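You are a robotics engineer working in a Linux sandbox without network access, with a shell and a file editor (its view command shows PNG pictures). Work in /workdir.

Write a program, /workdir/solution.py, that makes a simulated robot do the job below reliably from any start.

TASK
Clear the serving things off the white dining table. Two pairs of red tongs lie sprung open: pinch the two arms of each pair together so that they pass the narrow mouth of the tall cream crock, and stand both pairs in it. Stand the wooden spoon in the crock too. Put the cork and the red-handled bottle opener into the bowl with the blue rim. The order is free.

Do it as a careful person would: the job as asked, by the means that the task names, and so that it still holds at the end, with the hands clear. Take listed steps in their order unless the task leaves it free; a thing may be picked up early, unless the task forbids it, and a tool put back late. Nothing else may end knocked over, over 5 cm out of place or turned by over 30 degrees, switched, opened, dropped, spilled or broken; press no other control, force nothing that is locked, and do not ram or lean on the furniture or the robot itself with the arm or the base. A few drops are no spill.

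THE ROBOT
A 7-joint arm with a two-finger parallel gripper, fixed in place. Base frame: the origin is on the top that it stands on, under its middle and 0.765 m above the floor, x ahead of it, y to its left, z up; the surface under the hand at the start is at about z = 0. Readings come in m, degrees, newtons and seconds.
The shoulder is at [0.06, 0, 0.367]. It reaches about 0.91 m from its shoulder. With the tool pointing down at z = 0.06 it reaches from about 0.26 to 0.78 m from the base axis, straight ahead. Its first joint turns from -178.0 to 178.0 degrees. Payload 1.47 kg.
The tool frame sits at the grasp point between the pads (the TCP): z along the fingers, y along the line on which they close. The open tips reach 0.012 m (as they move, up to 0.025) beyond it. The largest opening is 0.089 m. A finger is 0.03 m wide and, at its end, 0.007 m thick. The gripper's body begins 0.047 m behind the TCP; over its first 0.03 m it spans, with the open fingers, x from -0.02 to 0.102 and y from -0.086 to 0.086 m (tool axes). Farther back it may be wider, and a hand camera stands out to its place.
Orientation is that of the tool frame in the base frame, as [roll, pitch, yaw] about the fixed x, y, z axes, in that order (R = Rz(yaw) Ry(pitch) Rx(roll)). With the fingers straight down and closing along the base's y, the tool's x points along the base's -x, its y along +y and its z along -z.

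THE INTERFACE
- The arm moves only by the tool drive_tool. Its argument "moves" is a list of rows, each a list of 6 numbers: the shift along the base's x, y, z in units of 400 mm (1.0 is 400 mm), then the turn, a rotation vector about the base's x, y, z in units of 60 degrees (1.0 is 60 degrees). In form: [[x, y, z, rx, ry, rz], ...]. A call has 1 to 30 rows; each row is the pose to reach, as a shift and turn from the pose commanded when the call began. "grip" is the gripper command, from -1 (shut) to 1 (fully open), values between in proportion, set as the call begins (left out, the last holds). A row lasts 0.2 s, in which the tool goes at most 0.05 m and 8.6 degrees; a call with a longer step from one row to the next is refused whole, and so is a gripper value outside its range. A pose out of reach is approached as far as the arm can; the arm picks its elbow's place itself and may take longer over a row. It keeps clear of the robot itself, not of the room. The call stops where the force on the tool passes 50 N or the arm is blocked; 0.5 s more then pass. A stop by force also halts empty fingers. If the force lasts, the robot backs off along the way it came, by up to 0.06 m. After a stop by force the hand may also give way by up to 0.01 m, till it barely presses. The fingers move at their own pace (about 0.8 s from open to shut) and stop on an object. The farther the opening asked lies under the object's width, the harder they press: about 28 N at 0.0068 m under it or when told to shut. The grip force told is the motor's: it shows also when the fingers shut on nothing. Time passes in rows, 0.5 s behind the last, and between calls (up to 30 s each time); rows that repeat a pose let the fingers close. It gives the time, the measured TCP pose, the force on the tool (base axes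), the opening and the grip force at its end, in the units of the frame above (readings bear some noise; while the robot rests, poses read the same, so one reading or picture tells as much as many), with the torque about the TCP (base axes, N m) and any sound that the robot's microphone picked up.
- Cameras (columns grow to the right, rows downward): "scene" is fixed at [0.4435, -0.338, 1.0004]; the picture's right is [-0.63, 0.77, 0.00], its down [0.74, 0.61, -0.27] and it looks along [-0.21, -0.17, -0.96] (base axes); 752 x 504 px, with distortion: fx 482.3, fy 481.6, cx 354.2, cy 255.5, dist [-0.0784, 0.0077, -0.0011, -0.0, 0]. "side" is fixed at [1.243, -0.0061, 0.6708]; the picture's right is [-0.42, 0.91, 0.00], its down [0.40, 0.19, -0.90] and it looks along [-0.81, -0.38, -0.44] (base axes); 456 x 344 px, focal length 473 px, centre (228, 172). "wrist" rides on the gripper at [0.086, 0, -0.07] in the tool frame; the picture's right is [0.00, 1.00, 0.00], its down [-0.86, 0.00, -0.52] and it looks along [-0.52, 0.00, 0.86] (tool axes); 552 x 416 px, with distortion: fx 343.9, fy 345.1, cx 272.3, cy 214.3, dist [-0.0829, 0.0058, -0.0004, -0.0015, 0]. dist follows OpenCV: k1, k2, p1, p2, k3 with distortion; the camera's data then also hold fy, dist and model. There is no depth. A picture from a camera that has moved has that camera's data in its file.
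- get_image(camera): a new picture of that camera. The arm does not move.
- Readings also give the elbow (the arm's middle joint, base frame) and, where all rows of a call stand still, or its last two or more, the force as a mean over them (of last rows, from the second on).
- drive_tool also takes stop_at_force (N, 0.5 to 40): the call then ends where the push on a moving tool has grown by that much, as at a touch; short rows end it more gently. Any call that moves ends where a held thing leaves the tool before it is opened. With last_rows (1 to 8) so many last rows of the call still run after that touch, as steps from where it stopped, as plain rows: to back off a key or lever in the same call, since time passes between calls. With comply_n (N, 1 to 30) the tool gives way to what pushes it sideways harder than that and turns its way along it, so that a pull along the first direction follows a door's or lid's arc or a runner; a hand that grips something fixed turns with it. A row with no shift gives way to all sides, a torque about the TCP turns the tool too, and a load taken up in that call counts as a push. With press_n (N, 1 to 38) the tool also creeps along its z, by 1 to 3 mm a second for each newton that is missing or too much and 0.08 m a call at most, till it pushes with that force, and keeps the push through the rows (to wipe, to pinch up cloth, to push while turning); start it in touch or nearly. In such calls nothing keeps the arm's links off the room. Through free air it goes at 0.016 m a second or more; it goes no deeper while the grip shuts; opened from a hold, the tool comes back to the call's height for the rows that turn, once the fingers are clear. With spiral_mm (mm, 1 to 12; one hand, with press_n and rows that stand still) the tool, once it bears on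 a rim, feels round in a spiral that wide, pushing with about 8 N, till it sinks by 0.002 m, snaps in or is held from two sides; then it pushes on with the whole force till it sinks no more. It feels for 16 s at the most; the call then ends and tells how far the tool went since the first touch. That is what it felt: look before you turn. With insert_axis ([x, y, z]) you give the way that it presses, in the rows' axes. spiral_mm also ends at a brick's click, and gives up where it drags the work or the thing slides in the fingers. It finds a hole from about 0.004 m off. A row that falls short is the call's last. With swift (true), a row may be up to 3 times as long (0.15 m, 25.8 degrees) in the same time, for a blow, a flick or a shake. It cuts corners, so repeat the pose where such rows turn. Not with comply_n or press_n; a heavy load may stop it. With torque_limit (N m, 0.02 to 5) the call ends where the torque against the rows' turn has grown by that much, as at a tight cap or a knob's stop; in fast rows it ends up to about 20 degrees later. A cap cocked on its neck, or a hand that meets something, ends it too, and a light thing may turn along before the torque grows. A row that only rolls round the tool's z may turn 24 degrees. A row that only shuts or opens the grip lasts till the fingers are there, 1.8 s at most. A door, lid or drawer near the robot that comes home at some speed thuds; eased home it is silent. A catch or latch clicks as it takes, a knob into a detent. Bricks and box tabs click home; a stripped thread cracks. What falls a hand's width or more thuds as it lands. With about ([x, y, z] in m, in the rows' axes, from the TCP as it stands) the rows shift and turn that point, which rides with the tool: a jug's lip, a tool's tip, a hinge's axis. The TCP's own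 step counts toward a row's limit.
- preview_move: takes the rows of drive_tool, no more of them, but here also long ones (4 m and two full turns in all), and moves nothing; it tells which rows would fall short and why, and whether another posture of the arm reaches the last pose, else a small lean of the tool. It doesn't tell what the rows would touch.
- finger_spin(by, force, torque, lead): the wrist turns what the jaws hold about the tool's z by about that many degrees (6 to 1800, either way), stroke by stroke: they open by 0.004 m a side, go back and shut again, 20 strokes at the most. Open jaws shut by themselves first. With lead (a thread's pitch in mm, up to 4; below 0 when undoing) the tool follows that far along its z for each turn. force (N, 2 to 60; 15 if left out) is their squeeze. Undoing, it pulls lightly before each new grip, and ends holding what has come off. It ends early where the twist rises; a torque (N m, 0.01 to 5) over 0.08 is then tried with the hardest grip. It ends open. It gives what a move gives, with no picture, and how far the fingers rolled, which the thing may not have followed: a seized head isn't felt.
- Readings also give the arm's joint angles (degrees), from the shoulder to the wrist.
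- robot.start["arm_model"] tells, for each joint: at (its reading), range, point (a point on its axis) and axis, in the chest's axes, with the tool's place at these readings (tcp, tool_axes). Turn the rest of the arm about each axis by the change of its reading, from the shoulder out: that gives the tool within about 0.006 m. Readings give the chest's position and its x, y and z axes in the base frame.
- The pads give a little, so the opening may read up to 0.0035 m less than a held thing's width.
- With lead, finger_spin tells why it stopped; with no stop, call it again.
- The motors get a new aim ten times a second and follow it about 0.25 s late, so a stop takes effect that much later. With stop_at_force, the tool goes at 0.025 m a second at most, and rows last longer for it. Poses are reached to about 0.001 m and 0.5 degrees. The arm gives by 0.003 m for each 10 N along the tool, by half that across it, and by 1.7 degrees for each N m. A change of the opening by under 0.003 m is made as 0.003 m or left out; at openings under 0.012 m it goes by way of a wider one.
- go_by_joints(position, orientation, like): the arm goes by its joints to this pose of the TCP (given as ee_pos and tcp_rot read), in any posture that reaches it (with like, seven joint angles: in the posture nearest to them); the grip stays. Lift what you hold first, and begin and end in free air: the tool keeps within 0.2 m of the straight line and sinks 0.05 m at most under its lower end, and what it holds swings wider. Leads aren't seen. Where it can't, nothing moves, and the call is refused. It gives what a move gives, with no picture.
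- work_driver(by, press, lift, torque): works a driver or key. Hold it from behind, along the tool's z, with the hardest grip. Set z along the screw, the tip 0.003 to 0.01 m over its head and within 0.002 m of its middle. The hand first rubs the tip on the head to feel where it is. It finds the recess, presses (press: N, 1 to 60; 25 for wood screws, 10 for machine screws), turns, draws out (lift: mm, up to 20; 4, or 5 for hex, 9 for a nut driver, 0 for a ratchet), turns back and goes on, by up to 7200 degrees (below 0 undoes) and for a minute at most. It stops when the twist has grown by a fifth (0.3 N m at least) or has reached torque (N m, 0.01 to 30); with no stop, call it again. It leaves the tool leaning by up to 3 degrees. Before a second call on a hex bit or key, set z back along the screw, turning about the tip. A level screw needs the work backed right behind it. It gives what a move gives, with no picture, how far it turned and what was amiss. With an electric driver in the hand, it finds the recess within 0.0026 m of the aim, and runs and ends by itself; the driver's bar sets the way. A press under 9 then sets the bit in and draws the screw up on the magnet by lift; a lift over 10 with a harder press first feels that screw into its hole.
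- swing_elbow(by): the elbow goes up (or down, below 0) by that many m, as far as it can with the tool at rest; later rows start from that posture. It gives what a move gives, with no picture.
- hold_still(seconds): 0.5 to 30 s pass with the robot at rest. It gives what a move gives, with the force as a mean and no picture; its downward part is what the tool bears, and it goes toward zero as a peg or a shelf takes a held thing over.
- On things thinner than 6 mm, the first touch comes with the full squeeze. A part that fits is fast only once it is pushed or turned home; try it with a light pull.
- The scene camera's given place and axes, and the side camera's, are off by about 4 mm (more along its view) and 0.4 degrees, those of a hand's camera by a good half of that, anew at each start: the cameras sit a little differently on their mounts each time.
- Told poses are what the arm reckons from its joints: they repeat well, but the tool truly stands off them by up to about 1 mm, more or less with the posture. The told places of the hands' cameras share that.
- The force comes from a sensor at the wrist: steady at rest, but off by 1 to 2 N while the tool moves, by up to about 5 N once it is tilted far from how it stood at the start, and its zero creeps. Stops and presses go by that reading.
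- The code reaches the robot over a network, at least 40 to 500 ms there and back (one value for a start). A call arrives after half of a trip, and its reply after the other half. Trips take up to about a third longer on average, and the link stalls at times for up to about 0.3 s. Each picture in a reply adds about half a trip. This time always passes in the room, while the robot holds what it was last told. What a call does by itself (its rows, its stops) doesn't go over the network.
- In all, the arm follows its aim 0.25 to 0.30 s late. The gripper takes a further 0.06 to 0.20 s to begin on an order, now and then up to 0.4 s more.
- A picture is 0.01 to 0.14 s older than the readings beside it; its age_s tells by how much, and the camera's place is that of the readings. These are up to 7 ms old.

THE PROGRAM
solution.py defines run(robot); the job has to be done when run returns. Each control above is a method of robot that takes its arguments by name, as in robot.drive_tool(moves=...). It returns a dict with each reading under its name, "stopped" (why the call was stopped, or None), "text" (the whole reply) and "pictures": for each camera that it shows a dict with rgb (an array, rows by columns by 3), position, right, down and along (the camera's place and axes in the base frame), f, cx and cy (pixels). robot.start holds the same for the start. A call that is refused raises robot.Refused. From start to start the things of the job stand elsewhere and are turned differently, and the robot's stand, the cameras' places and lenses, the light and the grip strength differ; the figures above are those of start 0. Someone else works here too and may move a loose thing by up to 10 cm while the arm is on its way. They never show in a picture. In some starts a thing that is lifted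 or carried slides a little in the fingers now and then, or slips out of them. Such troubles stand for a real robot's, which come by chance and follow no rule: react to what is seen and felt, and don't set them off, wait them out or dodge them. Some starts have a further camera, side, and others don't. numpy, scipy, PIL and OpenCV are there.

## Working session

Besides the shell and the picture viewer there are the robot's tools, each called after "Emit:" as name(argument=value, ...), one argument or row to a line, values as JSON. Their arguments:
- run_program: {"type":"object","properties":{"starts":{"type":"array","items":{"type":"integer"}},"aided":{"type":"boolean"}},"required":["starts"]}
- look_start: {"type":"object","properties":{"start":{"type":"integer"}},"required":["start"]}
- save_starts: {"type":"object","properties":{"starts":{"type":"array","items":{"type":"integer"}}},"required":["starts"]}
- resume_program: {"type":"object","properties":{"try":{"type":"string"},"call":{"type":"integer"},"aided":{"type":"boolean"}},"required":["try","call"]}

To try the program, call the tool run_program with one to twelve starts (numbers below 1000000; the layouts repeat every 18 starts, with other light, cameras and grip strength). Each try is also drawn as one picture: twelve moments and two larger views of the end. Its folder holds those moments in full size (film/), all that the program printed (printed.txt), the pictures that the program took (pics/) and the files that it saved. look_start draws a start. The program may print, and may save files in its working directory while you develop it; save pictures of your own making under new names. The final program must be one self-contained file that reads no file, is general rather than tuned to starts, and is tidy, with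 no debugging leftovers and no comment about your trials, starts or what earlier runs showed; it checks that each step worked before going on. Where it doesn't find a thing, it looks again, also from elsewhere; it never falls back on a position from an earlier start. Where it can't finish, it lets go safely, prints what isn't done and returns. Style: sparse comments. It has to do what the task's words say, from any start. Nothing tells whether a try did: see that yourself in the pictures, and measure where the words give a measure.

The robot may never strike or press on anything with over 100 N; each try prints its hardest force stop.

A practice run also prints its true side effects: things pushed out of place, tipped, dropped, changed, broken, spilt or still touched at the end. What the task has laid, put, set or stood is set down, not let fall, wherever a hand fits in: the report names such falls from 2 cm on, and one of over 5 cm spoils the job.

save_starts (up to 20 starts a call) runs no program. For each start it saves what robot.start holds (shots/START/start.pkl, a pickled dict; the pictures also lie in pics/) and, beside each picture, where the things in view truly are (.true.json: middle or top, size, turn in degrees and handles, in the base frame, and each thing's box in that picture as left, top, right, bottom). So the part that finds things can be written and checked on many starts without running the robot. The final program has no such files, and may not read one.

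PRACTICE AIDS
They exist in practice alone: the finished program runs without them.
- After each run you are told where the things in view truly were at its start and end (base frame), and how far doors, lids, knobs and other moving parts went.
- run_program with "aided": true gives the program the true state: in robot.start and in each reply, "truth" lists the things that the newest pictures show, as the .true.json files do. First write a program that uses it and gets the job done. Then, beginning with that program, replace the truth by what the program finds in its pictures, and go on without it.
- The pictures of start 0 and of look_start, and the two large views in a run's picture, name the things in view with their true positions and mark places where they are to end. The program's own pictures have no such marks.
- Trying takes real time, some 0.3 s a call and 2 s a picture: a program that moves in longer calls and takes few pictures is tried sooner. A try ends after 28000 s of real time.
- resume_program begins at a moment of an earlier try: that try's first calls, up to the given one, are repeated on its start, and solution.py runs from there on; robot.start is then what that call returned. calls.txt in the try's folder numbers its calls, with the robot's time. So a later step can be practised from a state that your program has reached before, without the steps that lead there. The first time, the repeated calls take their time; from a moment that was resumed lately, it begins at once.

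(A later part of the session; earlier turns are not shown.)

```bash
cd /workdir; cat src/25_things.py src/30_vision.py
```

```text
# ---------------------------------------------------------------- the things

CROCK_RIM, CROCK_FLOOR, CROCK_NECK = 0.200, 0.005, 0.0365
CROCK = revolve([(0.056, 0.01), (0.056, 0.16), (0.046, 0.182), (0.045, 0.2), (0.04, 0.201), (CROCK_NECK, 0.188)], 0.006)
BOWL_RIM, BOWL_RADIUS = 0.065, 0.0655
BOWL_INSIDE = np.array([(0, 0.007), (0.03, 0.007), (0.044, 0.016), (0.054, 0.028), (0.059, 0.042), (0.063, BOWL_RIM)])
BOWL = revolve([*BOWL_INSIDE, (0.068, BOWL_RIM), (0.062, 0.03)])
TONGS_OPEN, TONGS_PINCHED = rad(6.15), rad([-1.1, -0.7, -0.3, 0.9])


def rod(x0, r0, x1, r1):
    return np.r_[circle(r0, x0, 10), circle(r1, x1, 10)][:, [2, 0, 1]]


def plate(outline, thickness):
    """An upright plate, from (x, half height) pairs."""
    return np.array([(x, y * thickness / 2, z * h) for x, h in outline for y in (-1, 1) for z in (-1, 1)])


Shape = collections.namedtuple("Shape", "colour coloured steel")


def tongs_shape(spread):
    """The hinge is the origin, the tips lie along x."""
    red = [np.concatenate([circle(r, side * z, 12) for r, z in ((0.0083, 0.0094), (0.0083, 0.0137), (0.0073, 0.0146))])
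           for side in (-1, 1)]
    steel = [np.r_[circle(0.0072, -0.009, 12), circle(0.0072, 0.009, 12)]]
    ring = [carry(pose(-0.0133 * X, a * Z), circle(0.0022, 0, 6)[:, [0, 2, 1]] + 0.0064 * X)
            for a in rad(np.arange(0, 361, 40))]
    red += [np.r_[a, b] for a, b in zip(ring, ring[1:])]
    for side in (-1, 1):
        arm = pose(turn=side * spread * Z) @ pose(side * 0.0064 * Y)
        tip = [(0.202, 0.007), (0.228, 0.0145), (0.245, 0.0145), (0.256, 0.009), (0.261, 0.002)]
        red += [carry(arm, plate([(0.022, 0.009), (0.16, 0.009)], 0.0034)), carry(arm, plate(tip, 0.0035))]
        steel += [carry(arm, plate([(a, 0.008), (b, 0.008)], 0.003)) for a, b in ((0.004, 0.022), (0.16, 0.202))]
    return Shape("red", red, steel)


def spoon_shape():
    oval = circle(1, 0, 16) * (0.043, 0.024, 0)
    handle = np.r_[rod(0, 0.002, 0.002, 0.0046), rod(0.006, 0.0062, 0.217, 0.0053)]
    return Shape("wood", [handle, np.r_[oval + (0.256, 0, 0.006), 0.6 * oval + (0.256, 0, -0.004)]], [])


def opener_shape():
    head = np.array([(x, y * s, z) for x, y in ((0.1, 0.008), (0.11, 0.02), (0.14, 0.018))
                     for s in (-1, 1) for z in (-0.003, 0.003)])
    handle = np.r_[rod(0, 0.007, 0.012, 0.0105), rod(0.035, 0.011, 0.088, 0.008)]
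    return Shape("red", [handle], [rod(0.088, 0.007, 0.1, 0.006), head])


def fill(parts, step=0.005):
    """Points all over convex parts."""
    points = np.concatenate([np.linspace(a, b, int(norm(a - b) / step * 1.5) + 2)
                             for part in parts for a, b in itertools.combinations(part, 2)])
    return points[np.unique(np.round(points / step), axis=0, return_index=True)[1]]


def chain(*runs):
    """Spheres along x, as (from, to, radius) runs."""
    return np.array([(x, 0, 0, r, 0.0) for a, b, r in runs for x in np.linspace(a, b, int((b - a) / 0.025) + 2)])


class Kind:
    """Shape, look and handling of one kind of thing. Its x axis runs to the end that goes in first."""

    def __init__(self, name, count, sure, shape, height, ends, balance, widths, spheres, pinched=None):
        self.name, self.count, self.sure = name, count, sure
        self.shape, self.held_shapes = shape, pinched or [shape]
        self.cloud = fill(shape.coloured + shape.steel)
        self.height = height
        self.back, self.tip = ends
        self.balance = balance
        self.held_width, self.span = widths
        self.spheres = spheres


TONGS = Kind("tongs", 2, 0.52, tongs_shape(TONGS_OPEN), 0.015, (-0.022, 0.261), 0.115, (0.015, 0.052),
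             chain((0, 0.25, 0.015)), [tongs_shape(spread) for spread in TONGS_PINCHED])
SPOON = Kind("wooden spoon", 1, 0.55, spoon_shape(), 0.006, (0, 0.299), 0.165, (0.012, 0.038),
             chain((0, 0.21, 0.008), (0.24, 0.275, 0.024)))
OPENER = Kind("bottle opener", 1, 0.62, opener_shape(), 0.011, (0, 0.14), 0.065, (0.021, 0.048),
              chain((0.01, 0.09, 0.011), (0.12, 0.12, 0.021)))
CORK = Kind("cork", 1, 0.42, Shape("wood", [rod(-0.022, 0.0115, 0.022, 0.0115)], []), 0.0115, (-0.022, 0.022), 0.0,
            (0.023, 0.05), chain((-0.011, 0.011, 0.016)))


class Thing:
    def __init__(self, kind, at):
        self.kind, self.at = kind, at

    @property
    def cloud(self):
        return carry(self.at, self.kind.cloud)

    @property
    def middle(self):
        return spot(self.at, self.kind.balance * X)

    def mask(self, view):
        return view.silhouette(self.kind.shape.coloured + self.kind.shape.steel, self.at)


def tool_on(point, along, pitch, flip, lowest):
    """The tool over a point, closing across 'along', with its z 'pitch' down from that direction.

    The pads cover the point as well as they can without the tips going under 'lowest'."""
    z = np.cos(pitch) * along - np.sin(pitch) * Z
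    x = np.sin(pitch) * along + np.cos(pitch) * Z
    height = point[2] - lowest
    inside = min(FINGER_HALF, height / 2 / max(abs(x[2]), 1e-6))
    depth = min((height - inside * abs(x[2])) / -z[2], 0.014)
    place = point + (FINGER_HALF - inside) * np.sign(x[2]) * x + (depth - finger_reach(0.018)) * z
    return frame(place, flip * x, z)


# ---------------------------------------------------------------- pictures

def ramp(value, low, high):
    return np.clip((value - low) / (high - low), 0, 1).astype(np.float32)


def blur(layer, sigma):
    return cv2.GaussianBlur(layer, (0, 0), sigma)


def disc(radius):
    return cv2.getStructuringElement(cv2.MORPH_ELLIPSE, (2 * int(radius) + 1,) * 2)


def sample(layer, pixels):
    rows = pixels.reshape(-1, pixels.shape[-2], 2)
    return cv2.remap(layer, rows, None, cv2.INTER_LINEAR).reshape(pixels.shape[:-1] + layer.shape[2:])


class View:
    """A picture with its camera, its colours weighed against white, and what the robot leaves visible."""

    def __init__(self, picture, centres, radii, on_hand):
        self.place = np.array(picture["position"])
        self.axes = np.array([picture[name] for name in ("right", "down", "along")])
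        self.focal = np.array([picture["f"], picture.get("fy", picture["f"])])
        self.centre = np.array([picture["cx"], picture["cy"]])
        self.lens = picture.get("dist", np.zeros(5))
        rgb = np.asarray(picture["rgb"], np.float32)
        self.shape = rgb.shape[:2]
        pale = rgb[np.ptp(rgb, axis=2) <= max(0.25 * rgb.mean(), np.percentile(np.ptp(rgb, axis=2), 10))]
        white = np.median(pale[pale.sum(1) >= np.percentile(pale.sum(1), 60)], 0) + 1
        r, g, b = blur(np.float32(rgb / white), 0.6).transpose(2, 0, 1)
        self.light = (r + g + b) / 3
        warm, yellow = (r - g) / (r + g + 0.05), (g - b) / (g + b + 0.05)
        red = ramp(warm - 0.65 * np.maximum(yellow, 0), 0.05, 0.22)
        self.layers = {"red": red, "wood": ramp(np.minimum(yellow / 0.21, warm / 0.13), 0.35, 0.75) * (1 - red),
                       "leaf": ramp(np.minimum(-warm, yellow), 0.015, 0.05), "blue": (b - r) / (b + r + 0.1),
                       "tint": np.hypot(warm, yellow), "shade": np.log(g + 0.05)}
        self.layers["plain"] = ramp(self.light, 0.25, 0.4) * ramp(-self.layers["tint"], -0.14, -0.09)
        self.layers["pale"] = ramp(-np.abs(warm), -0.14, -0.09)
        self.layers["grain"] = blur(np.abs(self.layers["shade"] - blur(self.layers["shade"], 2.5)), 1)
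        hidden = self.balls(centres, radii + (0.004 if on_hand else 0.012)) > 0
        if on_hand:
            hidden &= (self.light < 0.5) & (red + self.layers["wood"] < 0.3)
        self.seen = (~hidden).astype(np.float32)
        self._slopes = {}

    def without(self, mask):
        view = copy.copy(self)
        view.seen = self.seen * (cv2.dilate(mask, disc(3)) == 0)
        return view

    def pixels(self, P):
        x, y, z = np.moveaxis((P - self.place) @ self.axes.T, -1, 0)
        x, y = x / np.maximum(z, 1e-4), y / np.maximum(z, 1e-4)
        r = np.minimum(x * x + y * y, 2.5)
        k1, k2, p1, p2, k3 = self.lens
        gain = 1 + r * (k1 + r * (k2 + r * k3))
        lens = np.stack([x * (gain + 2 * p1 * y + 2 * p2 * x) + p2 * r,
                         y * (gain + 2 * p1 * y + 2 * p2 * x) + p1 * r], -1)
        return np.where(z[..., None] > 0.005, np.clip(lens * self.focal + self.centre, -9000, 9000), -9000).astype("f")

    def balls(self, centres, radii):
        mask = np.zeros(self.shape, np.uint8)
        for centre, radius in zip(centres, radii):
            if (centre - self.place) @ self.axes[2] > radius + 0.005:
                rim = carry(frame(centre, centre - self.place, self.axes[0]), circle(radius, 0, 14)[:, [2, 0, 1]])
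                cv2.fillConvexPoly(mask, cv2.convexHull(np.round(self.pixels(rim)).astype(np.int32)), 1)
        return mask

    def silhouette(self, parts, T, screens=()):
        """The pixels that convex parts cover, but for those where a screen stands in front."""
        mask = np.zeros(self.shape, np.uint8)
        shapes = [(carry(T, part), value) for value, group in enumerate((screens, parts)) for part in group]
        for points, value in sorted(shapes, key=lambda shape: -norm(shape[0].mean(0) - self.place)):
            corners = self.pixels(points)
            if np.abs(corners).max() < 2000:
                cv2.fillConvexPoly(mask, cv2.convexHull(np.round(corners * 8).astype(np.int32)), value, shift=3)
        return mask

    def outline(self, shape, T):
        """Points on the outline of the coloured parts, and the outward normals there, as long as their share."""
        points, normals = [np.zeros((1, 3))], [np.zeros((1, 2))]
        for part in shape.coloured:
            corners = self.pixels(carry(T, part))
            hull = cv2.convexHull(corners, returnPoints=False).ravel()
            for i, j in zip(hull, np.roll(hull, -1)) if np.abs(corners).max() < 2000 else ():
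                along = corners[j] - corners[i]
                count = int(norm(along) / 7) + 1
                points.append(np.linspace(part[i], part[j], 2 * count + 1)[1::2])
                normals.append(np.tile([along[1], -along[0]], (count, 1)) / count)
        points, normals = np.concatenate(points), np.concatenate(normals)
        mask = self.silhouette(shape.coloured, T, shape.steel).astype("f")
        inner, outer = (sample(mask, (self.pixels(carry(T, points)) + step * unit(normals + 1e-9)).astype("f"))
                        for step in (-0.7, 2))
        free = (inner > 0.3) & (outer < 0.5)
        free[0] = True
        return points[free], normals[free].astype("f")

    def slope(self, colour, sigma):
        if (colour, sigma) not in self._slopes:
            down, right = np.gradient(blur(self.layers[colour], sigma))
            self._slopes[colour, sigma] = np.dstack([right, down]) * 2.5 * sigma
        return self._slopes[colour, sigma]

    def mean(self, layer, mask):
        return np.sum(self.layers[layer] * self.seen * mask) / (np.sum(self.seen * mask) + 3)

    def match(self, shape, T, strict=1.0):
        """How well the colour fills the thing's silhouette and no more, and which share of it is visible."""
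        inside = self.silhouette(shape.coloured, T, shape.steel)
        band = cv2.dilate(inside, disc(6)) - cv2.dilate(inside, disc(2))
        within, around = self.mean(shape.colour, inside), self.mean(shape.colour, band)
        points = np.concatenate([np.linspace(part.min(0), part.max(0), 2 + int(np.ptp(part[:, 0]) / 0.01))
                                 for part in shape.coloured])
        return within - strict * around, sample(self.seen, self.pixels(carry(T, points))).mean()


class Chart:
    """A square map of a level plane."""

    def __init__(self, middle, reach, cell):
        self.middle, self.cell = middle, cell
        steps = np.arange(-reach, reach + cell / 2, cell)
        self.xy = np.stack(np.meshgrid(steps, steps), -1) + middle

    def pixels(self, view, height):
        return view.pixels(np.dstack([self.xy, np.full(self.xy.shape[:2], height)]))

    def peaks(self, score, count, apart):
        """The best places, with their rows and columns."""
        score = score.copy()
        for _ in range(count):
            index = np.unravel_index(score.argmax(), score.shape)
            yield self.xy[index], index
            score[norm(self.xy - self.xy[index], axis=-1) < apart] = -9


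# ---------------------------------------------------------------- finding things

def nudges(T, pivot, moves, amounts):
    """T after small moves (rows of shift and turn) about the pivot, one result for each row of amounts."""
    twists = amounts @ moves
    M = np.tile(np.eye(4), (len(amounts), 1, 1))
    M[:, :3, :3] = Rotation.from_rotvec(twists[:, 3:]).as_matrix()
    M[:, :3, 3] = twists[:, :3] + pivot - M[:, :3, :3] @ pivot
    return M @ T


def fit(views, shape, T, pivot, moves, coarse):
    """The pose near T whose outline lies best on the colour's edges; moves are the likely errors."""
    rng = np.random.default_rng(0)
    moves = np.array(moves)
    mean, spread = np.zeros(len(moves)), np.eye(len(moves))
    for sigma, count in ((coarse, 700), (coarse / 2, 250), (1.2, 160), (1.2, 120)):
        best = nudges(T, pivot, moves, mean[None])[0]
        outlines = [view.outline(shape, best) for view in views]
        for _ in range(4):
            amounts = rng.multivariate_normal(mean, spread, count)
            poses = nudges(T, pivot, moves, amounts)
            score = -0.002 * (amounts ** 2).sum(1)
            for view, (points, normals) in zip(views, outlines):
                slopes = sample(view.slope(shape.colour, sigma), view.pixels(carry(poses, points)))
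                score -= (slopes * normals).sum((1, 2)) / (norm(normals, axis=1).sum() + 1)
            elite = amounts[np.argsort(-score)[:max(count // 12, 14)]]
            mean, spread = elite.mean(0), 1.6 * np.cov(elite.T) + 1e-5 * np.eye(len(moves))
    return nudges(T, pivot, moves, mean[None])[0]


def sliding(shift, turn):
    return [np.r_[shift * X, 0, 0, 0], np.r_[shift * Y, 0, 0, 0], np.r_[0, 0, 0, turn * Z]]


def head_first(view, thing):
    """The opener, turned round if its steel head shows at the handle's other end."""
    grain = view.layers["grain"] * cv2.erode(view.seen, disc(4))
    both = [thing.at, thing.at @ pose(0.088 * X, np.pi * Z)]
    heads = [view.silhouette(OPENER.shape.steel[1:], T) for T in both]
    ahead, behind = (np.sum(grain * head) / (head.sum() + 1) for head in heads)
    return Thing(OPENER, both[int(behind > ahead + 0.012)])


def settle(view, thing, shift):
    """The thing where it fits best on the table nearby, and how surely it is there."""
    kind = thing.kind
    thing = head_first(view, thing) if kind is OPENER else thing
    coarse = np.clip(shift * view.focal[0] / norm(thing.middle - view.place), 3, 10)
    moves = sliding(shift, min(shift / (kind.tip - kind.balance), 0.3))
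    thing = Thing(kind, fit([view], kind.shape, thing.at, thing.middle, moves, coarse))
    quality, visible = view.match(kind.shape, thing.at)
    around = cv2.dilate(view.silhouette(kind.shape.coloured, thing.at), disc(9))
    plain = view.without(thing.mask(view)).mean("plain", around)
    return thing, quality * min(visible / 0.7, 1) * min(plain / 0.75, 1)


def between_pads(above, close, thing, pivot):
    """Whether the thing still lies where it did before the hand came down."""
    shape = thing.kind.shape
    moves = sliding(0.003, rad(1)) + [np.r_[0.003 * Z, 0, 0, 0], np.r_[0, 0, 0, rad(1) * thing.at[:3, 1]]]
    at = fit([above, close], shape, thing.at, pivot, moves, 10.0)
    alone = fit([close], shape, at, pivot, sliding(0.004, rad(1.5)), 10.0)
    quality, visible = close.match(shape, alone)
    moved = norm(spot(alone @ inv(at), pivot) - pivot)
    return quality > 0.4 and visible > 0.25 and moved < 0.006


def in_hand(view, kind, at, pivot, wide):
    """Where a held thing fits best near the pose 'at', and how well; it may have slid and turned between the pads."""
    along, across, up = at[:3, :3].T
    # The spoon is seen nearly end on: a slide hardly shows, and a shadow on its handle can pass for its tip.
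    slide, doubt = (0.0008, 0.4) if kind is SPOON else (0.005, 0)
    moves = np.array([np.r_[slide * along, 0, 0, 0], np.r_[0.003 * up, 0, 0, 0], np.r_[0, 0, 0, rad(3) * across],
                      np.r_[0.002 * across, 0, 0, 0], np.r_[0, 0, 0, rad(0.5) * up], np.r_[0, 0, 0, rad(2) * along]])
    starts = [(0, 0, 0)]
    if wide:
        starts += [(0, 2, 0), (0, -2, 0), (2.5, 0, 0), (-2.5, 0, 0), (0, 0, 2.5), (0, 0, -2.5), (0, 0, 5), (0, 0, -5)]
    fits = []
    for (rank, shape), start in itertools.product(enumerate(kind.held_shapes), starts):
        T = fit([view], shape, nudges(at, pivot, moves[:3], np.array([start]))[0], pivot, moves, 7.0)
        past_tip = view.pixels(spot(T, kind.tip * X)) + np.float32([(0, k) for k in range(12, 50, 6)])
        odds = 0.006 * norm(start) + 0.009 * rank + doubt * sample(view.layers[shape.colour], past_tip).mean()
        fits.append((view.match(shape, T, 0.6)[0] - odds, shape, T))
    _, shape, T = max(fits, key=lambda candidate: candidate[0])
    return T, view.match(shape, T, 0.3)[0]


def inside_crock(view, kind, crock, at):
    """Whether the crock is under the hand, with its near rim in front of the held thing."""
    x, _, z = spot(inv(at), (*crock, CROCK_RIM))
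    strip = [[(x, y, z + out) for y in np.linspace(-0.005, 0.005, 9)] for out in np.linspace(0.03, 0.056, 14)]
    covered = sample(view.layers[kind.shape.colour], view.pixels(carry(at, np.array(strip)))).max(1).min()
    return covered < 0.4 and find_rim(view, CROCK_LIP, crock, 0.012)[1] > 0.15


def leaning_opener(view, bowl):
    """The pose in which the opener leans in the bowl, with its head down or up."""
    red, fits = blur(view.layers["red"], 2), []
    for side in (1, -1):
        leaning = pose((-side * 0.027, 0, 0.052), side * rad(31) * Y) @ pose(-0.07 * X)
        poses = np.array([pose((*bowl, 0), a * Z) @ leaning for a in rad(np.arange(0, 360, 6))])
        guess = poses[sample(red, view.pixels(carry(poses, np.linspace(0.005 * X, 0.085 * X, 12)))).mean(1).argmax()]
        at = fit([view], OPENER.shape, guess, spot(guess, 0.045 * X), sliding(0.008, 0.15), 6.0)
        fits.append((view.match(OPENER.shape, at)[0] - 10 * abs((inv(guess) @ at)[0, 3]), at))
    return max(fits, key=lambda pair: pair[0])[1]


def resting(kind):
    """The ways in which the kind lies on the table with its middle over the origin."""
    flat = [pose(turn=a * Z) @ pose((-kind.balance, 0, kind.height)) for a in rad(np.arange(0, 360, 5))]
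    return [frame(kind.tip * Z, Z, X)] + flat[:36:6] if kind is CORK else flat


def search(view, kind, chart, allowed):
    """The thing of this kind that shows best on the chart with its middle in an allowed place, or None."""
    layer = blur(sample(view.layers[kind.shape.colour] * view.seen, chart.pixels(view, kind.height)), 0.8)
    half = int((max(kind.tip - kind.balance, kind.balance - kind.back) + 0.03) / chart.cell)
    poses = resting(kind)
    scores = np.empty((len(poses), *layer.shape), np.int8)
    for k, T in enumerate(poses):
        inside = np.zeros((2 * half + 1,) * 2, np.uint8)
        for part in kind.shape.coloured:
            corners = np.round((carry(T, part)[:, :2] / chart.cell + half) * 8).astype(np.int32)
            cv2.fillConvexPoly(inside, cv2.convexHull(corners), 1, shift=3)
        band = cv2.dilate(inside, disc(0.024 / chart.cell)) - cv2.dilate(inside, disc(0.01 / chart.cell))
        scores[k] = 80 * cv2.filter2D(layer, -1, np.float32(inside / inside.sum() - 1.5 * band / band.sum()))
    score = np.where(allowed(chart.xy), scores.max(0) / 80, -1)
    best, found = kind.sure, None
    for xy, index in chart.peaks(score, 4, 0.03):
        own = scores[(slice(None), *index)]
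        for k in ([0, 1 + own[1:].argmax()] if kind is CORK else [own.argmax()]) if score[index] > 0.15 else ():
            thing, quality = settle(view, Thing(kind, pose((*xy, 0)) @ poses[k]), 0.007)
            quality -= 0.06 * (kind is CORK and k > 0)
            if quality > best and allowed(thing.middle[:2]):
                best, found = quality, thing
    return found


# A cue is a radius that is lower in the layer than the rim, by how much at best, and the cue's weight.
Rim = collections.namedtuple("Rim", "name layer height radius cues sure")
CROCK_LIP = Rim("crock", "shade", CROCK_RIM, 0.042,
                ((0.034, 0.25, 0.3), (0.039, 0.1, 0.35), (0.0445, 0.06, 0.35)), 0.36)
BOWL_LIP = Rim("bowl", "blue", BOWL_RIM, BOWL_RADIUS, ((0.0595, 0.04, 0.6), (0.0715, 0.04, 0.4)), 0.48)


def find_rim(view, rim, middle, reach, allowed=None):
    """The middle of a vessel's rim within reach, how well it fits, and how much of the rim is visible."""
    rays = circle(1, 0, 48)[:, :2]
    for cell in (max(reach / 250, 0.0012), 0.0005):
        edge = int(0.075 / cell) + 1
        chart = Chart(middle, reach + edge * cell, cell)
        pixels = chart.pixels(view, rim.height)
        size = len(pixels) - 2 * edge

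        def on_ring(layer, radius):
            return [layer[edge + j:edge + j + size, edge + i:edge + i + size]
                    for i, j in np.round(rays * radius / cell).astype(int)]

        seen = sample(view.seen, pixels) > 0.99
        pale = sample(view.layers["pale"], pixels)
        layer = blur(sample(view.layers[rim.layer], pixels), 0.6)
        score, visible = np.zeros((2, size, size), np.float32)
        for radius, full, weight in rim.cues:
            rings = [on_ring(m, r) for m in (layer, seen) for r in (rim.radius, radius)]
            for a, b, a_seen, b_seen, clean in zip(*rings, on_ring(pale, rim.radius)):
                score += weight * np.tanh((a - b) / full) * (a_seen & b_seen) * clean
                visible += weight * (a_seen & b_seen)
        places = chart.xy[edge:-edge, edge:-edge]
        ranking = np.where(allowed(places) if allowed else True, score / np.maximum(visible, 34), -1)
        row, column = np.unravel_index(ranking.argmax(), score.shape)
        middle, reach = places[row, column], 0.005
    return middle, score[row, column] / max(visible[row, column], 18), visible[row, column] / len(rays)


def find_bouquet(view, chart):
    """The middle of the leaves and how much of them is visible."""
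    pixels = chart.pixels(view, 0.31)
    seen = sample(view.seen, pixels)
    crown = disc(0.09 / chart.cell).astype("f")
    score = cv2.filter2D(seen * (sample(view.layers["leaf"], pixels) - 0.25), -1, crown / crown.sum())
    xy, index = next(chart.peaks(score, 1, 0))
    return xy, seen[norm(chart.xy - xy, axis=-1) < 0.1].mean() * (score[index] > 0.05)


def find_table(view, chart):
    """The outline of the table's visible part."""
    white = sample((view.light > 0.7) * (view.layers["tint"] < 0.07) * view.seen, chart.pixels(view, 0)) > 0.5
    white = cv2.morphologyEx(white.astype(np.uint8), cv2.MORPH_OPEN, disc(0.015 / chart.cell))
    count, labels, stats, _ = cv2.connectedComponentsWithStats(cv2.dilate(white, disc(0.03 / chart.cell)))
    if count < 2:
        raise Trouble("the table is not in view")
    top = chart.xy[(labels == 1 + stats[1:, cv2.CC_STAT_AREA].argmax()) & (white > 0)]

    def edge(angle):
        """The longest straight end of the white in this direction, and how far out it lies."""
        out = top[::3] @ heading(angle)[:2]
        counts, steps = np.histogram(out, np.arange(np.median(out), out.max() + 0.03, 0.004))
        drops = (counts[:-3] - 3 * counts[3:]) * 3 * chart.cell ** 2 / 0.004
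        return drops.max(), steps[drops.argmax() + 3]

    sides = np.arange(4) * np.pi / 2
    turn = max(rad(np.arange(0, 90, 1.0)), key=lambda a: sum(edge(a + side)[0] for side in sides))
    for angle, (length, out) in [(turn + side, edge(turn + side)) for side in sides]:
        if length > 0.15:
            top = top[top @ heading(angle)[:2] < out]
    return cv2.convexHull(top.astype("f"))[:, 0]


def find_clutter(view, chart, table):
    """Points on what lies on the table and is not known."""
    odd = sample((1 - view.layers["plain"]) * view.seen, chart.pixels(view, 0.012)) > 0.35
    odd = np.uint8(odd & (depth_in(table, chart.xy) > 0.012))
    odd = cv2.morphologyEx(cv2.morphologyEx(odd, cv2.MORPH_CLOSE, disc(0.009 / chart.cell)),
                           cv2.MORPH_OPEN, disc(0.012 / chart.cell))
    xy = chart.xy[::2, ::2][cv2.dilate(odd, disc(1))[::2, ::2] > 0]
    return np.c_[xy, np.full(len(xy), 0.024)]


def depth_in(outline, xy):
    """How far points lie inside a convex outline."""
    sides = unit(np.roll(outline, -1, 0) - outline)
    inward = np.c_[-sides[:, 1], sides[:, 0]]
    return functools.reduce(np.minimum, (xy @ normal - corner @ normal for corner, normal in zip(outline, inward)))
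```

```bash
cd /workdir; cat src/35_plan.py src/38_world.py
```

```text
# ---------------------------------------------------------------- ways to take and to set down

Slot = collections.namedtuple("Slot", "entry leans")
# Lines in the crock, by their offsets at the floor and at the rim: ahead of the hand and to its left.
# Each thing enters behind the last and is leant forward to keep the mouth free; the second tongs lean
# back and aside, so that the two hinges pass each other.
SPOON_SLOT = Slot(((0.008, 0), (0.002, 0)), [((0.008, 0), (0.017, 0.021))])
TONGS_SLOTS = (Slot(((-0.026, -0.004), (-0.013, -0.003)), [((-0.02, -0.003), (0.018, -0.006))]),
               Slot(((-0.026, 0), (-0.015, 0)), [((-0.013, -0.003), (-0.024, 0.012)), ((-0.025, 0), (-0.022, -0.014)),
                                                 ((-0.022, 0), (-0.024, 0.01))]))
DODGES = ((0, 0), (0.006, 0), (-0.005, 0), (0.002, -0.007))
HOVER = 0.23
BOWL_RELEASE = 0.01


def about(point, turn):
    return pose(point) @ pose(turn=turn) @ pose(-np.asarray(point))


def shifted(T, shift):
    return pose(shift) @ T


def track_to(T, back):
    return np.stack([shifted(T, back), shifted(T, back / 2), T], -3)


def carried(kind, grip):
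    return np.c_[carry(grip, kind.spheres[:, :3]), kind.spheres[:, 3:]]


def cork_grips(thing):
    """Tool poses, with prices, for an upright cork."""
    choices = itertools.product(range(0, 360, 10), (90, 75, 60, 48, 38, 29), (1, -1), (0, 0.015))
    return [(tool_on(thing.middle + up * Z, heading(rad(a)), rad(pitch), flip, 0.009 + up),
             abs(pitch - 70) / 100 + 8 * up) for a, pitch, flip, up in choices]


def lying_grips(thing, final):
    """Tool poses, with prices, across a lying thing; one for the crock is taken slantwise at its back end."""
    kind, along = thing.kind, unit(thing.at[:3, 0] * (1, 1, 0))
    pitches, rolls, flips, ideal = (35, 45, 60, 75, 90, 105, 120, 135, 145), (0,), (1, -1), (kind.balance, 90, 100)
    if kind is CORK:
        stations = (0,)
    elif kind is OPENER:
        stations, rolls, ideal = (0.025, 0.04, 0.055, 0.07), (0, -10, 10, -18, 18), (0.045, 90, 100)
    elif final:
        stations = (0.08, 0.07, 0.06) if kind is SPOON else (0.03,)
        pitches, flips, ideal = (54, 59, 64, 68), (-1,), (stations[0], 68 if kind is SPOON else 63, 12)
    else:
        stations = (0.03, 0.06, 0.09, 0.115) + (0.15, 0.19) * (kind is SPOON)
    tools = []
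    for station, pitch, roll, flip in itertools.product(stations, pitches, rolls, flips):
        point = spot(thing.at, station * X)
        lowest = 0.001 + (kind.span / 2 + 0.005) * abs(np.sin(rad(roll)))
        tools.append((about(point, rad(roll) * along) @ tool_on(point, along, rad(pitch), flip, lowest),
                      6 * abs(station - ideal[0]) + abs(pitch - ideal[1]) / ideal[2] + abs(roll) / 40))
    return tools


def grips(thing, final):
    """Ways to take the thing; those that are not final only serve to lay it elsewhere."""
    tools = cork_grips(thing) if abs(thing.at[2, 0]) > 0.7 else lying_grips(thing, final)
    return gather([(track_to(T, 0.07 * unit(Z - slant * T[:3, 2])), price + 0.05 * slant)
                   for T, price in tools for slant in (0, 3)])


def grip_of(thing, tool):
    """The thing's pose in the tool once the pads have centred it; a cork's y axis is laid along the tool's."""
    grip = inv(tool) @ thing.at
    along = grip[:3, 0] * (1, 0, 1)
    return frame(grip[:3, 3] * (1, 0, 1), along, np.cross(along, Y) if thing.kind is CORK else grip[:3, 2])


def grip_opening(kind, grip):
    """Wide enough to come down around the thing where this grip takes it."""
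    return kind.span + (kind is TONGS) * max(inv(grip)[0, 3] - 0.03, 0) * 2 * TONGS_OPEN


def followed(track, before, now):
    """The track moved along with its thing, or None if the thing lies much otherwise than before."""
    a, b = before.at[:3, 0], now.at[:3, 0]
    if a @ b < np.cos(rad(8)) or norm(now.middle - before.middle) > 0.025:
        return None
    return shifted(about(before.middle, np.cross(a, b)[2] * Z), (now.middle - before.middle) * (1, 1, 0)) @ track


@functools.cache
def bowl_poses(kind):
    """Poses in which the thing touches the inside of a bowl at the origin, priced by how far it would settle.

    The opener is longer than the bowl is wide, so it goes in slantwise with one end on the bottom."""
    if kind is CORK:
        places = [(0, 0), *circle(0.02, 0, 8)[:, :2], *circle(0.03, 0, 12)[:, :2], *circle(0.037, 0, 12)[:, :2]]
        choices = itertools.product(range(-180, 180, 15), (0,), places)
    else:
        choices = [(side * slope, roll, (-side * out, 0)) for side, slope, roll, out in itertools.product(
            (1, -1), (27, 33, 39, 46), (0, -20, 20, -35, 35), (0.018, 0.027, 0.036))]
    poses, prices = [], []
    for slope, roll, place in choices:
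        T = pose((*place, 0), rad(slope) * Y) @ pose(turn=rad(roll) * X) @ pose(-(kind.back + kind.tip) / 2 * X)
        cloud = carry(T, kind.cloud)
        radius = norm(cloud[:, :2], axis=1)
        T = raised(T, (np.where(radius < 0.069, np.interp(radius, *BOWL_INSIDE.T), 0) - cloud[:, 2]).max())
        for a, drop in itertools.product(rad(np.arange(0, 360, 15)), (0.002, 0.007, 0.012)):
            poses.append(pose(drop * Z, a * Z) @ T)
            prices.append(50 * (spot(T, kind.balance * X)[2] + drop) + abs(roll) / 100)
    return np.array(poses), np.array(prices) - min(prices)


def into_bowl(kind, grip, bowl, taken):
    """Ways to lay the held thing in the bowl, clear of the points in it that are taken."""
    poses, prices = bowl_poses(kind)
    useful = (poses[:, 2, :3] @ grip[2, :3] < -0.45) & (prices < 1.6)
    poses, prices = poses[useful], prices[useful]
    tools = poses @ inv(grip)
    if len(taken):
        tips = hand_spheres(kind.held_width + BOWL_RELEASE)[len(PALM):]
        spheres = np.r_[carried(kind, grip), tips[tips[:, 3] < 0.005]]
        near = cKDTree(taken[:, :2]).query(carry(tools, spheres[:, :3])[..., :2], distance_upper_bound=0.03)[0]
        prices = prices + 90 * np.maximum(spheres[:, 3] + 0.004 - near, 0).max(1)
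    return Ways(track_to(shifted(tools, np.r_[bowl, 0]), 0.09 * Z), prices + 0.4 * np.maximum(-tools[:, 2, 0], 0))


def standing(kind, crock, bearing, line):
    """The thing's pose on this line in the crock, with its tip on the floor."""
    floor = pose((*crock, 0), bearing * Z)
    low, high = spot(floor, (*line[0], CROCK_FLOOR)), spot(floor, (*line[1], CROCK_RIM))
    return frame(low, low - high, -heading(bearing)) @ pose(-kind.tip * X)


def drawn_out(T, length):
    return T @ pose(-length * X)


def into_crock(kind, grip, crock, bearings, slot):
    """Ways into the crock and away. They begin beside it, where the hand's camera sees the rim."""
    pairs = []
    for bearing, price in bearings:
        entry = standing(kind, crock, bearing, slot.entry)
        down = [drawn_out(entry, length) @ inv(grip) for length in (HOVER, 0.15, 0.075, 0)]
        leant = standing(kind, crock, bearing, slot.leans[0]) @ inv(grip)
        ahead, left = heading(bearing), heading(bearing + np.pi / 2)
        for side, back in itertools.product((0.125, -0.125), (0.11, 0.07)):
            beside = [shifted(down[0], shift) for shift in np.linspace(side * left - back * ahead, -0.07 * ahead, 3)]
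            pairs.append(([*beside, *down, leant, leant @ pose(-0.09 * Z)], price + 4 * (0.11 - back)))
    return gather(pairs)


def on_rim(crock, direction):
    """Ways to pinch the crock's wall on the side to which it is to be drawn; so it slides without tipping."""
    point, tangent = np.r_[crock, CROCK_RIM - 0.007] + 0.041 * direction, np.cross(Z, direction)
    return gather([(track_to(tool_on(point, tangent, rad(90 + lean), flip, CROCK_RIM - 0.02), 0.06 * Z),
                    abs(lean) / 100) for lean in (0, -10, 10, -20, 20, -30, 30) for flip in (1, -1)])


# ---------------------------------------------------------------- what is where

KINDS = (TONGS, SPOON, OPENER, CORK)
FOR_BOWL = (OPENER, CORK)
CONTENTS = revolve([(0.045, CROCK_RIM), (0.075, 0.31), (0, 0.31)], 0.012)
REACH = 0.95


class World:
    def __init__(self, view):
        self.chart = Chart(view.place[:2] - view.axes[2, :2] * view.place[2] / view.axes[2, 2], 0.75, 0.003)
        self.table = find_table(view, self.chart)
        self.bouquet = find_bouquet(view, self.chart)[0]
        self.vessels = {}
        self.loose, self.stood, self.laid = [], [], {}
        self.clutter = np.zeros((0, 3))
        self.mistakes, self.bumps = [], []

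    @property
    def crock(self):
        return self.vessels[CROCK_LIP]

    @property
    def bowl(self):
        return self.vessels[BOWL_LIP]

    def lying(self, kind):
        return [thing for thing in self.loose if thing.kind is kind]

    def unplaced(self, kind):
        return kind.count - self.stood.count(kind) - (kind in self.laid)

    def taken_up(self, thing):
        """Notes that the thing is off the table; so it was in no vessel, whatever had been believed."""
        kind = thing.kind
        if not self.unplaced(kind):
            self.laid.pop(kind) if kind in FOR_BOWL else self.stood.remove(kind)
        self.loose.remove(thing)

    @contextlib.contextmanager
    def crock_at(self, xy):
        real, self.vessels[CROCK_LIP] = self.crock, xy
        yield
        self.vessels[CROCK_LIP] = real

    def vessel_clouds(self, emptied=None, without=None):
        contents = {CROCK_LIP: [CONTENTS] * bool(self.stood), BOWL_LIP: list(self.laid.values())}
        return [np.vstack([wall] + contents[rim] * (rim is not emptied)) + (*self.vessels[rim], 0)
                for rim, wall in ((CROCK_LIP, CROCK), (BOWL_LIP, BOWL)) if rim in self.vessels and rim is not without]

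    def room(self, without=None, emptied=None):
        """The obstacles, but for one thing or vessel, or for what is in one vessel."""
        things = [thing.cloud for thing in self.loose if thing is not without]
        return Room(self.bouquet, self.vessel_clouds(emptied, without) + things + [self.clutter])

    def on_table(self, xy, margin=0.0):
        return ((depth_in(self.table, xy) > margin) & (norm(xy, axis=-1) < REACH)
                & (norm(xy - self.bouquet, axis=-1) > VASE_RADIUS + margin)
                & (norm(np.maximum(np.maximum(STAND[0, :2] - xy, xy - STAND[1, :2]), 0), axis=-1) > max(margin, 0)))

    def past_fixtures(self, view):
        flowers = view.balls(np.array([(*self.bouquet, z) for z in (0.04, 0.11, 0.18, 0.32)]), (0.045,) * 3 + (0.11,))
        return view.without(flowers | view.silhouette([np.array(list(itertools.product(*STAND.T)))], np.eye(4)))

    def open_table(self, view, skip=None):
        """The view without all that is known to stand in it."""
        view = self.past_fixtures(view).without(view.silhouette(self.vessel_clouds(), np.eye(4)))
        for thing in self.loose:
            view = view if thing is skip else view.without(thing.mask(view))
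        return view

    def spot_vessel(self, view, rim, anywhere=False):
        """Notes where the view shows the vessel, near its last place if it is still there; tells whether it does."""
        view = self.past_fixtures(view)
        known = self.vessels.get(rim)
        areas = [(self.chart.middle, 0.6)] if anywhere or known is None else [(known, 0.02), (known, 0.16)]
        fits = [find_rim(view, rim, *area, lambda xy: self.on_table(xy, 0.04)) for area in areas]
        xy, score, _ = max(zip(fits, (0.05, 0)), key=lambda pair: pair[0][1] + pair[1])[0]
        if score > rim.sure:
            self.vessels[rim] = xy
        return score > rim.sure

    def spot_thing(self, view, kind, chart, skip=None):
        def allowed(xy):
            fresh = [norm(xy - place, axis=-1) > 0.025 for mistaken, place in self.mistakes if mistaken is kind]
            return np.all([self.on_table(xy, 0.003 if kind is CORK else -0.015), *fresh], 0)

        return search(self.open_table(view, skip), kind, chart, allowed)

    def note(self, thing, former=None):
        self.loose = [other for other in self.loose if other is not former] + [thing]
        self.clutter = self.clutter[cKDTree(thing.cloud[:, :2]).query(self.clutter[:, :2])[0] > 0.025]

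    def spot_in_bowl(self, view, kind):
        """Notes where the thing's colour shows in the bowl; tells whether it does."""
        chart = Chart(self.bowl, 0.06, 0.002)
        pixels = chart.pixels(view, 0.03)
        inside = sample(view.balls([np.r_[self.bowl, 0.05]], [0.062]) * view.seen, pixels)
        colour = np.uint8(sample(view.layers[kind.shape.colour], pixels) * inside > 0.6)
        xy = chart.xy[cv2.morphologyEx(colour, cv2.MORPH_OPEN, disc(2)) > 0]
        if len(xy) > 25:
            points = np.c_[xy, np.full(len(xy), 0.03)][::4]
            points = carry(leaning_opener(view, self.bowl), kind.cloud) if kind is OPENER else points
            self.laid[kind] = points - (*self.bowl, 0)
        return len(xy) > 25

    def survey(self, view):
        """Takes stock from a view of the whole table; tells which vessels it does not show."""
        self.table = cv2.convexHull(np.r_[self.table, find_table(view, self.chart)])[:, 0]
        bouquet, visible = find_bouquet(view, self.chart)
        if visible > 0.6:
            self.bouquet = bouquet
        lost = [rim for rim in (CROCK_LIP, BOWL_LIP) if not self.spot_vessel(view, rim)]
        self.loose = []
        for kind in KINDS:
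            if kind in FOR_BOWL and BOWL_LIP not in lost and self.spot_in_bowl(view, kind):
                continue
            for _ in range(kind.count):
                thing = self.spot_thing(view, kind, self.chart)
                if thing is None:
                    break
                self.loose.append(thing)
        self.clutter = find_clutter(self.open_table(view), self.chart, self.table)
        return lost
```

```bash
cd /workdir; sed -n 1,320p src/40_job.py
```

```text
# ---------------------------------------------------------------- the job

ORDER = (OPENER, CORK, SPOON, TONGS)
PARKED = rad([0, -35, 0, 125, 0, 90, 0])
COLUMN = np.array([(0.06, 0, z) for z in (0.13, 0.19, 0.25)])
CLEAR_HEIGHT = 0.56
RIM_OPENING = 0.032
PATIENCE = 9
Held = collections.namedtuple("Held", "kind grip")


def possible(plan, *arguments):
    """The plan's result, or None if there is no way."""
    try:
        return plan(*arguments)
    except NoWay:
        return None


def gripping(opening):
    """The hand's spheres for work close to the table."""
    hand = hand_spheres(opening)
    hand[len(PALM):, 3] -= 0.0015
    return hand


class Job:
    def __init__(self, robot):
        self.robot = robot
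        self.arm = Arm(robot.start)
        self.planner = Planner(self.arm)
        self.driver = Driver(robot, self.arm)
        eye = robot.start["pictures"]["wrist"]
        self.mount = inv(self.driver.tool) @ frame(eye["position"], eye["right"], eye["along"])
        self.scene_shift, self.aligned = np.zeros(3), False
        self.drawn = np.zeros(2)
        self.world = self.scene = self.held = self.rest = self.bearing = self.behind_crock = None

    # ------------------------------------------------------------ moving

    def hand(self):
        hand = hand_spheres(self.driver.opening)
        return np.r_[hand, carried(*self.held)] if self.held else hand

    def holding(self):
        return self.held is not None and self.driver.opening > 0.55 * self.held.kind.held_width

    def checked(self, stopped):
        if self.held and not self.holding():
            raise Trouble("it slipped out of the fingers")
        if stopped:
            raise Trouble(f"the arm was stopped ({stopped})")

    def move(self, poses, speed=0.12, guard=None):
        self.checked(self.driver.through(poses, speed, guard))

    def feel(self, poses, speed, force):
        """Moves until something is touched; tells whether it was."""
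        touched = self.driver.through(poses, speed, force) is not None
        self.checked(None)
        return touched

    def choose(self, room, ways, hand, accept=None):
        """The best way that the arm can follow, and the posture to begin it in."""
        which, paths, costs = self.planner.postures(room, ways, hand, self.driver.joints)
        refused = set()
        for k in np.argsort(costs):
            if which[k] not in refused and len(refused) < 10:
                if accept is None or accept(ways.tracks[which[k]]):
                    return ways.tracks[which[k]], paths[k, 0]
                refused.add(which[k])
        raise NoWay("the arm cannot get there")

    def clear(self, room, poses, hand, leeway):
        return self.planner.straight(room, self.driver.joints, poses, hand)[0].min() > -leeway

    def go(self, q):
        room, hand, target = self.world.room(), self.hand(), self.arm.tool_at(q)

        def toll(tools):
            xy = carry(tools @ self.held.grip, self.held.kind.balance * X[None])[:, 0, :2]
            return 4 * ramp(-depth_in(self.world.table, xy), -0.12, 0).mean()

        for _ in range(4):
            gaps, end = self.planner.straight(room, self.driver.joints, [target], hand)
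            if self.arm.apart(end, q) < 0.035 and gaps.min() > min(gaps[0], gaps[-1], 0.02) - 0.003:
                return self.move([target], 0.16)
            if self.follow(self.planner.route(room, self.driver.joints, q, hand, toll if self.held else None)):
                return
        raise NoWay("the arm does not keep to its way")

    def follow(self, waypoints):
        """Joint moves in short legs; tells whether the elbow and wrist kept to them."""
        for a, b in zip(waypoints, waypoints[1:]):
            legs = np.linspace(a, b, int(np.abs((b - a) * JOINT_WEIGHT).max() / rad(30)) + 2)
            for start, end in zip(legs, legs[1:]):
                self.checked(self.driver.swing(start, end))
                if self.arm.apart(self.driver.joints, end) > 0.035:
                    return False
        return True

    def withdraw(self):
        """Backs the hand out into free air."""
        room, tool = self.world.room(), self.driver.tool
        if room.hand_gap(tool, self.hand()) < 0.025:
            goals = [shifted(tool, 0.09 * unit(up * Z - back * tool[:3, 2])) for up, back in ((1, 0), (1, 1), (0, 1))]
            gaps = [self.planner.straight(room, self.driver.joints, [T], self.hand())[0] for T in goals]
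            self.driver.through([goals[np.argmax([g.mean() + g.min() for g in gaps])]], 0.025, 10)

    # ------------------------------------------------------------ looking

    def hiders(self, q):
        centres, radii, _ = self.arm.spheres(self.arm.frames(q), hand_spheres(self.driver.opening))
        return np.r_[COLUMN, centres], np.r_[[0.07] * len(COLUMN), radii]

    def scene_view(self):
        picture = dict(self.robot.get_image(camera="scene")["pictures"]["scene"])
        picture["position"] = picture["position"] + self.scene_shift
        self.scene = View(picture, *self.hiders(self.driver.joints), False)
        return self.scene

    def wrist_view(self):
        fingers = hand_spheres(self.driver.opening)[len(PALM):]
        picture = self.robot.get_image(camera="wrist")["pictures"]["wrist"]
        return View(picture, carry(self.driver.tool, fingers[:, :3]), fingers[:, 3], True)

    def table_points(self):
        xy = self.world.chart.xy[::10, ::10].reshape(-1, 2)
        xy = xy[self.world.on_table(xy)]
        return np.c_[xy, np.zeros(len(xy))]

    def park(self):
        """Folds the arm away where it hides least of the table."""
        now = self.driver.joints
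        pixels = self.scene.pixels(self.table_points())
        postures = np.array([PARKED + (a, 0, 0, 0, 0, 0, now[6]) for a in rad(np.arange(-160, 161, 10))])
        postures = postures[self.world.room().arm_gap(self.arm, postures, self.hand()) > 0.02]
        self.go(min(postures, key=lambda q: sample(self.scene.balls(*self.hiders(q)).astype("f"), pixels).mean()
                    + 0.03 * abs(q[0] - now[0])))

    def peer_at(self, point, distances):
        """A picture of this place from the hand's camera."""
        room, ways = self.world.room(emptied=CROCK_LIP), []
        for a, pitch, distance in itertools.product(rad(np.arange(0, 360, 30)), rad([88, 75, 60]), distances):
            along = np.cos(pitch) * heading(a) - np.sin(pitch) * Z
            if room.gap(point - np.linspace(0.1, distance, 12)[:, None] * along, 0.02 * np.ones(12), 0) > 0:
                eye = frame(point - distance * along, np.cross(along, Z), along)
                ways.append(([eye @ inv(self.mount)], 1 - np.sin(pitch) + distance))
        self.go(self.choose(self.world.room(), gather(ways), self.hand() + (0, 0, 0, 0, 0.03))[1])
        self.driver.grip(OPEN)
        return self.wrist_view()

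    def sweep(self, found):
        """Looks over the table on this side of the bouquet, first where the scene camera sees least."""
        world, points = self.world, self.table_points()
        points = points[(points[:, :2] - world.bouquet) @ unit(world.chart.middle - world.bouquet) > -0.03]
        worth = 1.2 - sample(world.open_table(self.scene).seen, self.scene.pixels(points))
        near = norm(points[:, None] - points, axis=-1) < 0.16
        for _ in range(7):
            best = np.argmax(near @ worth)
            worth[near[best]] = 0
            view = possible(self.peer_at, points[best], (0.42, 0.52))
            if view and found(view):
                return True
        return False

    def peer_at_vessel(self, rim, distances):
        """Looks at the vessel's last place; tells whether it shows there or nearby."""
        known = self.world.vessels.get(rim)
        view = known is not None and possible(self.peer_at, np.r_[known, rim.height], distances)
        return bool(view) and self.world.spot_vessel(view, rim)

    def take_stock(self):
        world = self.world
        self.park()
        for rim in world.survey(self.scene_view()):
            # Things that stand in the crock hide its rim, so the full crock is not sought any further.
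            if rim is CROCK_LIP and not any(world.unplaced(kind) or world.lying(kind) for kind in (SPOON, TONGS)):
                continue
            if not self.peer_at_vessel(rim, (0.3, 0.4)):
                self.sweep(lambda view: world.spot_vessel(view, rim, True))
        if not self.aligned:
            self.align_cameras()
            self.take_stock()

    def align_cameras(self):
        """Shifts the scene camera so that it agrees with the hand's camera about the vessels."""
        shifts, self.aligned = [], True
        for rim, before in list(self.world.vessels.items()):
            if self.peer_at_vessel(rim, (0.26, 0.32, 0.4)):
                shifts.append(self.world.vessels[rim] - before)
        shifts = [shift for shift in shifts if norm(shift) < 0.025]
        if shifts:
            self.scene_shift[:2] = np.mean(shifts, 0)

    def find_vessel(self, view, rim):
        """Finds the vessel anew; tells how far it is from where it was."""
        before = self.world.vessels[rim]
        if not (self.world.spot_vessel(view, rim) or self.world.spot_vessel(self.scene_view(), rim)):
            raise Trouble(f"the {rim.name} is not where it was")
        return norm(self.world.vessels[rim] - before)

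    def find_grip(self, view, wide):
        """Finds how the held thing sits in the fingers now."""
        (kind, grip), tool = self.held, self.driver.tool
        at, quality = in_hand(view, kind, tool @ grip, spot(tool, 0.01 * Z), wide)
        if quality > 0.5:
            self.held = Held(kind, inv(tool) @ at)
        elif not wide:
            self.find_grip(view, True)
        else:
            raise Trouble("it has turned too far in the fingers")

    # ------------------------------------------------------------ taking

    def plan_grip(self, thing, final):
        kind, world = thing.kind, self.world
        room, ways = world.room(thing), grips(thing, final)
        if final and kind in FOR_BOWL:
            task, prices = self.bowl_task(kind), {}
            able, _ = self.planner.shortlist(room, ways, gripping(kind.span), len(ways.prices))
            ways = Ways(ways.tracks[able], ways.prices[able])
            for k, track in enumerate(ways.tracks):
                grip = grip_of(thing, track[-1])
                key = (*np.round(9 * grip[:3, 0]), round(100 * inv(grip)[0, 3]))
                if key not in prices:
                    best, price = self.planner.shortlist(*task(grip), 1)
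                    prices[key] = min(price[best], default=np.inf)
                ways.prices[k] += prices[key]

        def accept(track):
            grip = grip_of(thing, track[-1])
            if room.hand_gap(track, gripping(grip_opening(kind, grip))).min() < 0:
                return False
            return not final or possible(self.plan_bowl if kind in FOR_BOWL else self.plan_crock, kind, grip)

        return self.choose(room, ways, gripping(kind.span), accept)

    def refind(self, view, thing):
        world = self.world
        seen, quality = settle(world.open_table(view, thing), thing, 0.008)
        if thing.kind is CORK or quality < thing.kind.sure:
            seen = world.spot_thing(view, thing.kind, Chart(thing.middle[:2], 0.3, 0.002), thing)
        if seen is None:
            world.mistakes.append((thing.kind, thing.middle[:2]))
            raise Trouble("it is not where it was seen")
        world.note(seen, thing)
        return seen

    def take(self, thing, final, track, q):
        for _ in range(6):
            if track is None:
                track, q = self.plan_grip(thing, final)
            if q is not None:
                opening = grip_opening(thing.kind, grip_of(thing, track[-1]))
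                self.go(q)
                self.driver.grip(opening)
            above = self.wrist_view()
            before, thing = thing, self.refind(above, thing)
            track, q = followed(track, before, thing), None
            if track is None or not self.clear(self.world.room(thing), track, gripping(opening), 0.002):
                track = None
                continue
            self.move(track[:-1], 0.05)
            self.move(track[-1:], 0.025, 6)
            if between_pads(above, self.world.open_table(self.wrist_view(), thing), thing, spot(track[-1], 0.01 * Z)):
                return self.lift(thing, track[0])
            self.move(track[:1], 0.06)
        raise Trouble("it does not stay where it was seen")

    def lift(self, thing, above):
        kind = thing.kind
        self.driver.grip(0)
        if not 0.6 < self.driver.opening / kind.held_width < 1.3:
            self.driver.grip(kind.span)
            raise Trouble("the fingers did not close on it")
        self.held = Held(kind, grip_of(thing, self.driver.tool))
        self.rest = shifted(self.held_at(), -thing.middle * (1, 1, 0))
        self.world.taken_up(thing)
        self.move([above], 0.06)
        if kind not in FOR_BOWL:
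            self.find_grip(self.wrist_view(), True)

    # ------------------------------------------------------------ setting down

    def release(self, opening):
        self.driver.grip(opening)
        self.held = None

    def set_down(self, tool, beyond):
        """Lowers the held thing to this pose of the tool or a little beyond; tells how far short it came to rest."""
        if not self.feel([raised(tool, 0.012)], 0.025, 3.5):
            self.feel([raised(tool, -beyond)], 0.008, 2.5)
        return self.driver.tool[2, 3] - tool[2, 3]

    def bowl_task(self, kind):
        """A function that gives the room, the ways into the bowl and the hand for a grip."""
        world = self.world
        if BOWL_LIP not in world.vessels:
            raise NoWay("the bowl was not found")
        room, hand = world.room(emptied=BOWL_LIP), gripping(kind.held_width + BOWL_RELEASE)
        taken = np.vstack([np.zeros((0, 3)), *world.laid.values(), *world.bumps])
        return lambda grip: (room, into_bowl(kind, grip, world.bowl, taken), hand)

    def plan_bowl(self, kind, grip):
        return self.choose(*self.bowl_task(kind)(grip))

    def lay_in_bowl(self):
        kind, world = self.held.kind, self.world
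        for leeway in (0.012, 0.012, 0.012, 0.018, 0.028):
            track, q = self.plan_bowl(*self.held)
            self.go(q)
            planned = world.bowl
            moved = self.find_vessel(self.wrist_view(), BOWL_LIP)
            track = shifted(track, np.r_[world.bowl - planned, 0])
            hand = gripping(kind.held_width + BOWL_RELEASE)
            if moved > 0.02 or not self.clear(world.room(emptied=BOWL_LIP), track, hand, 0.004):
                continue
```

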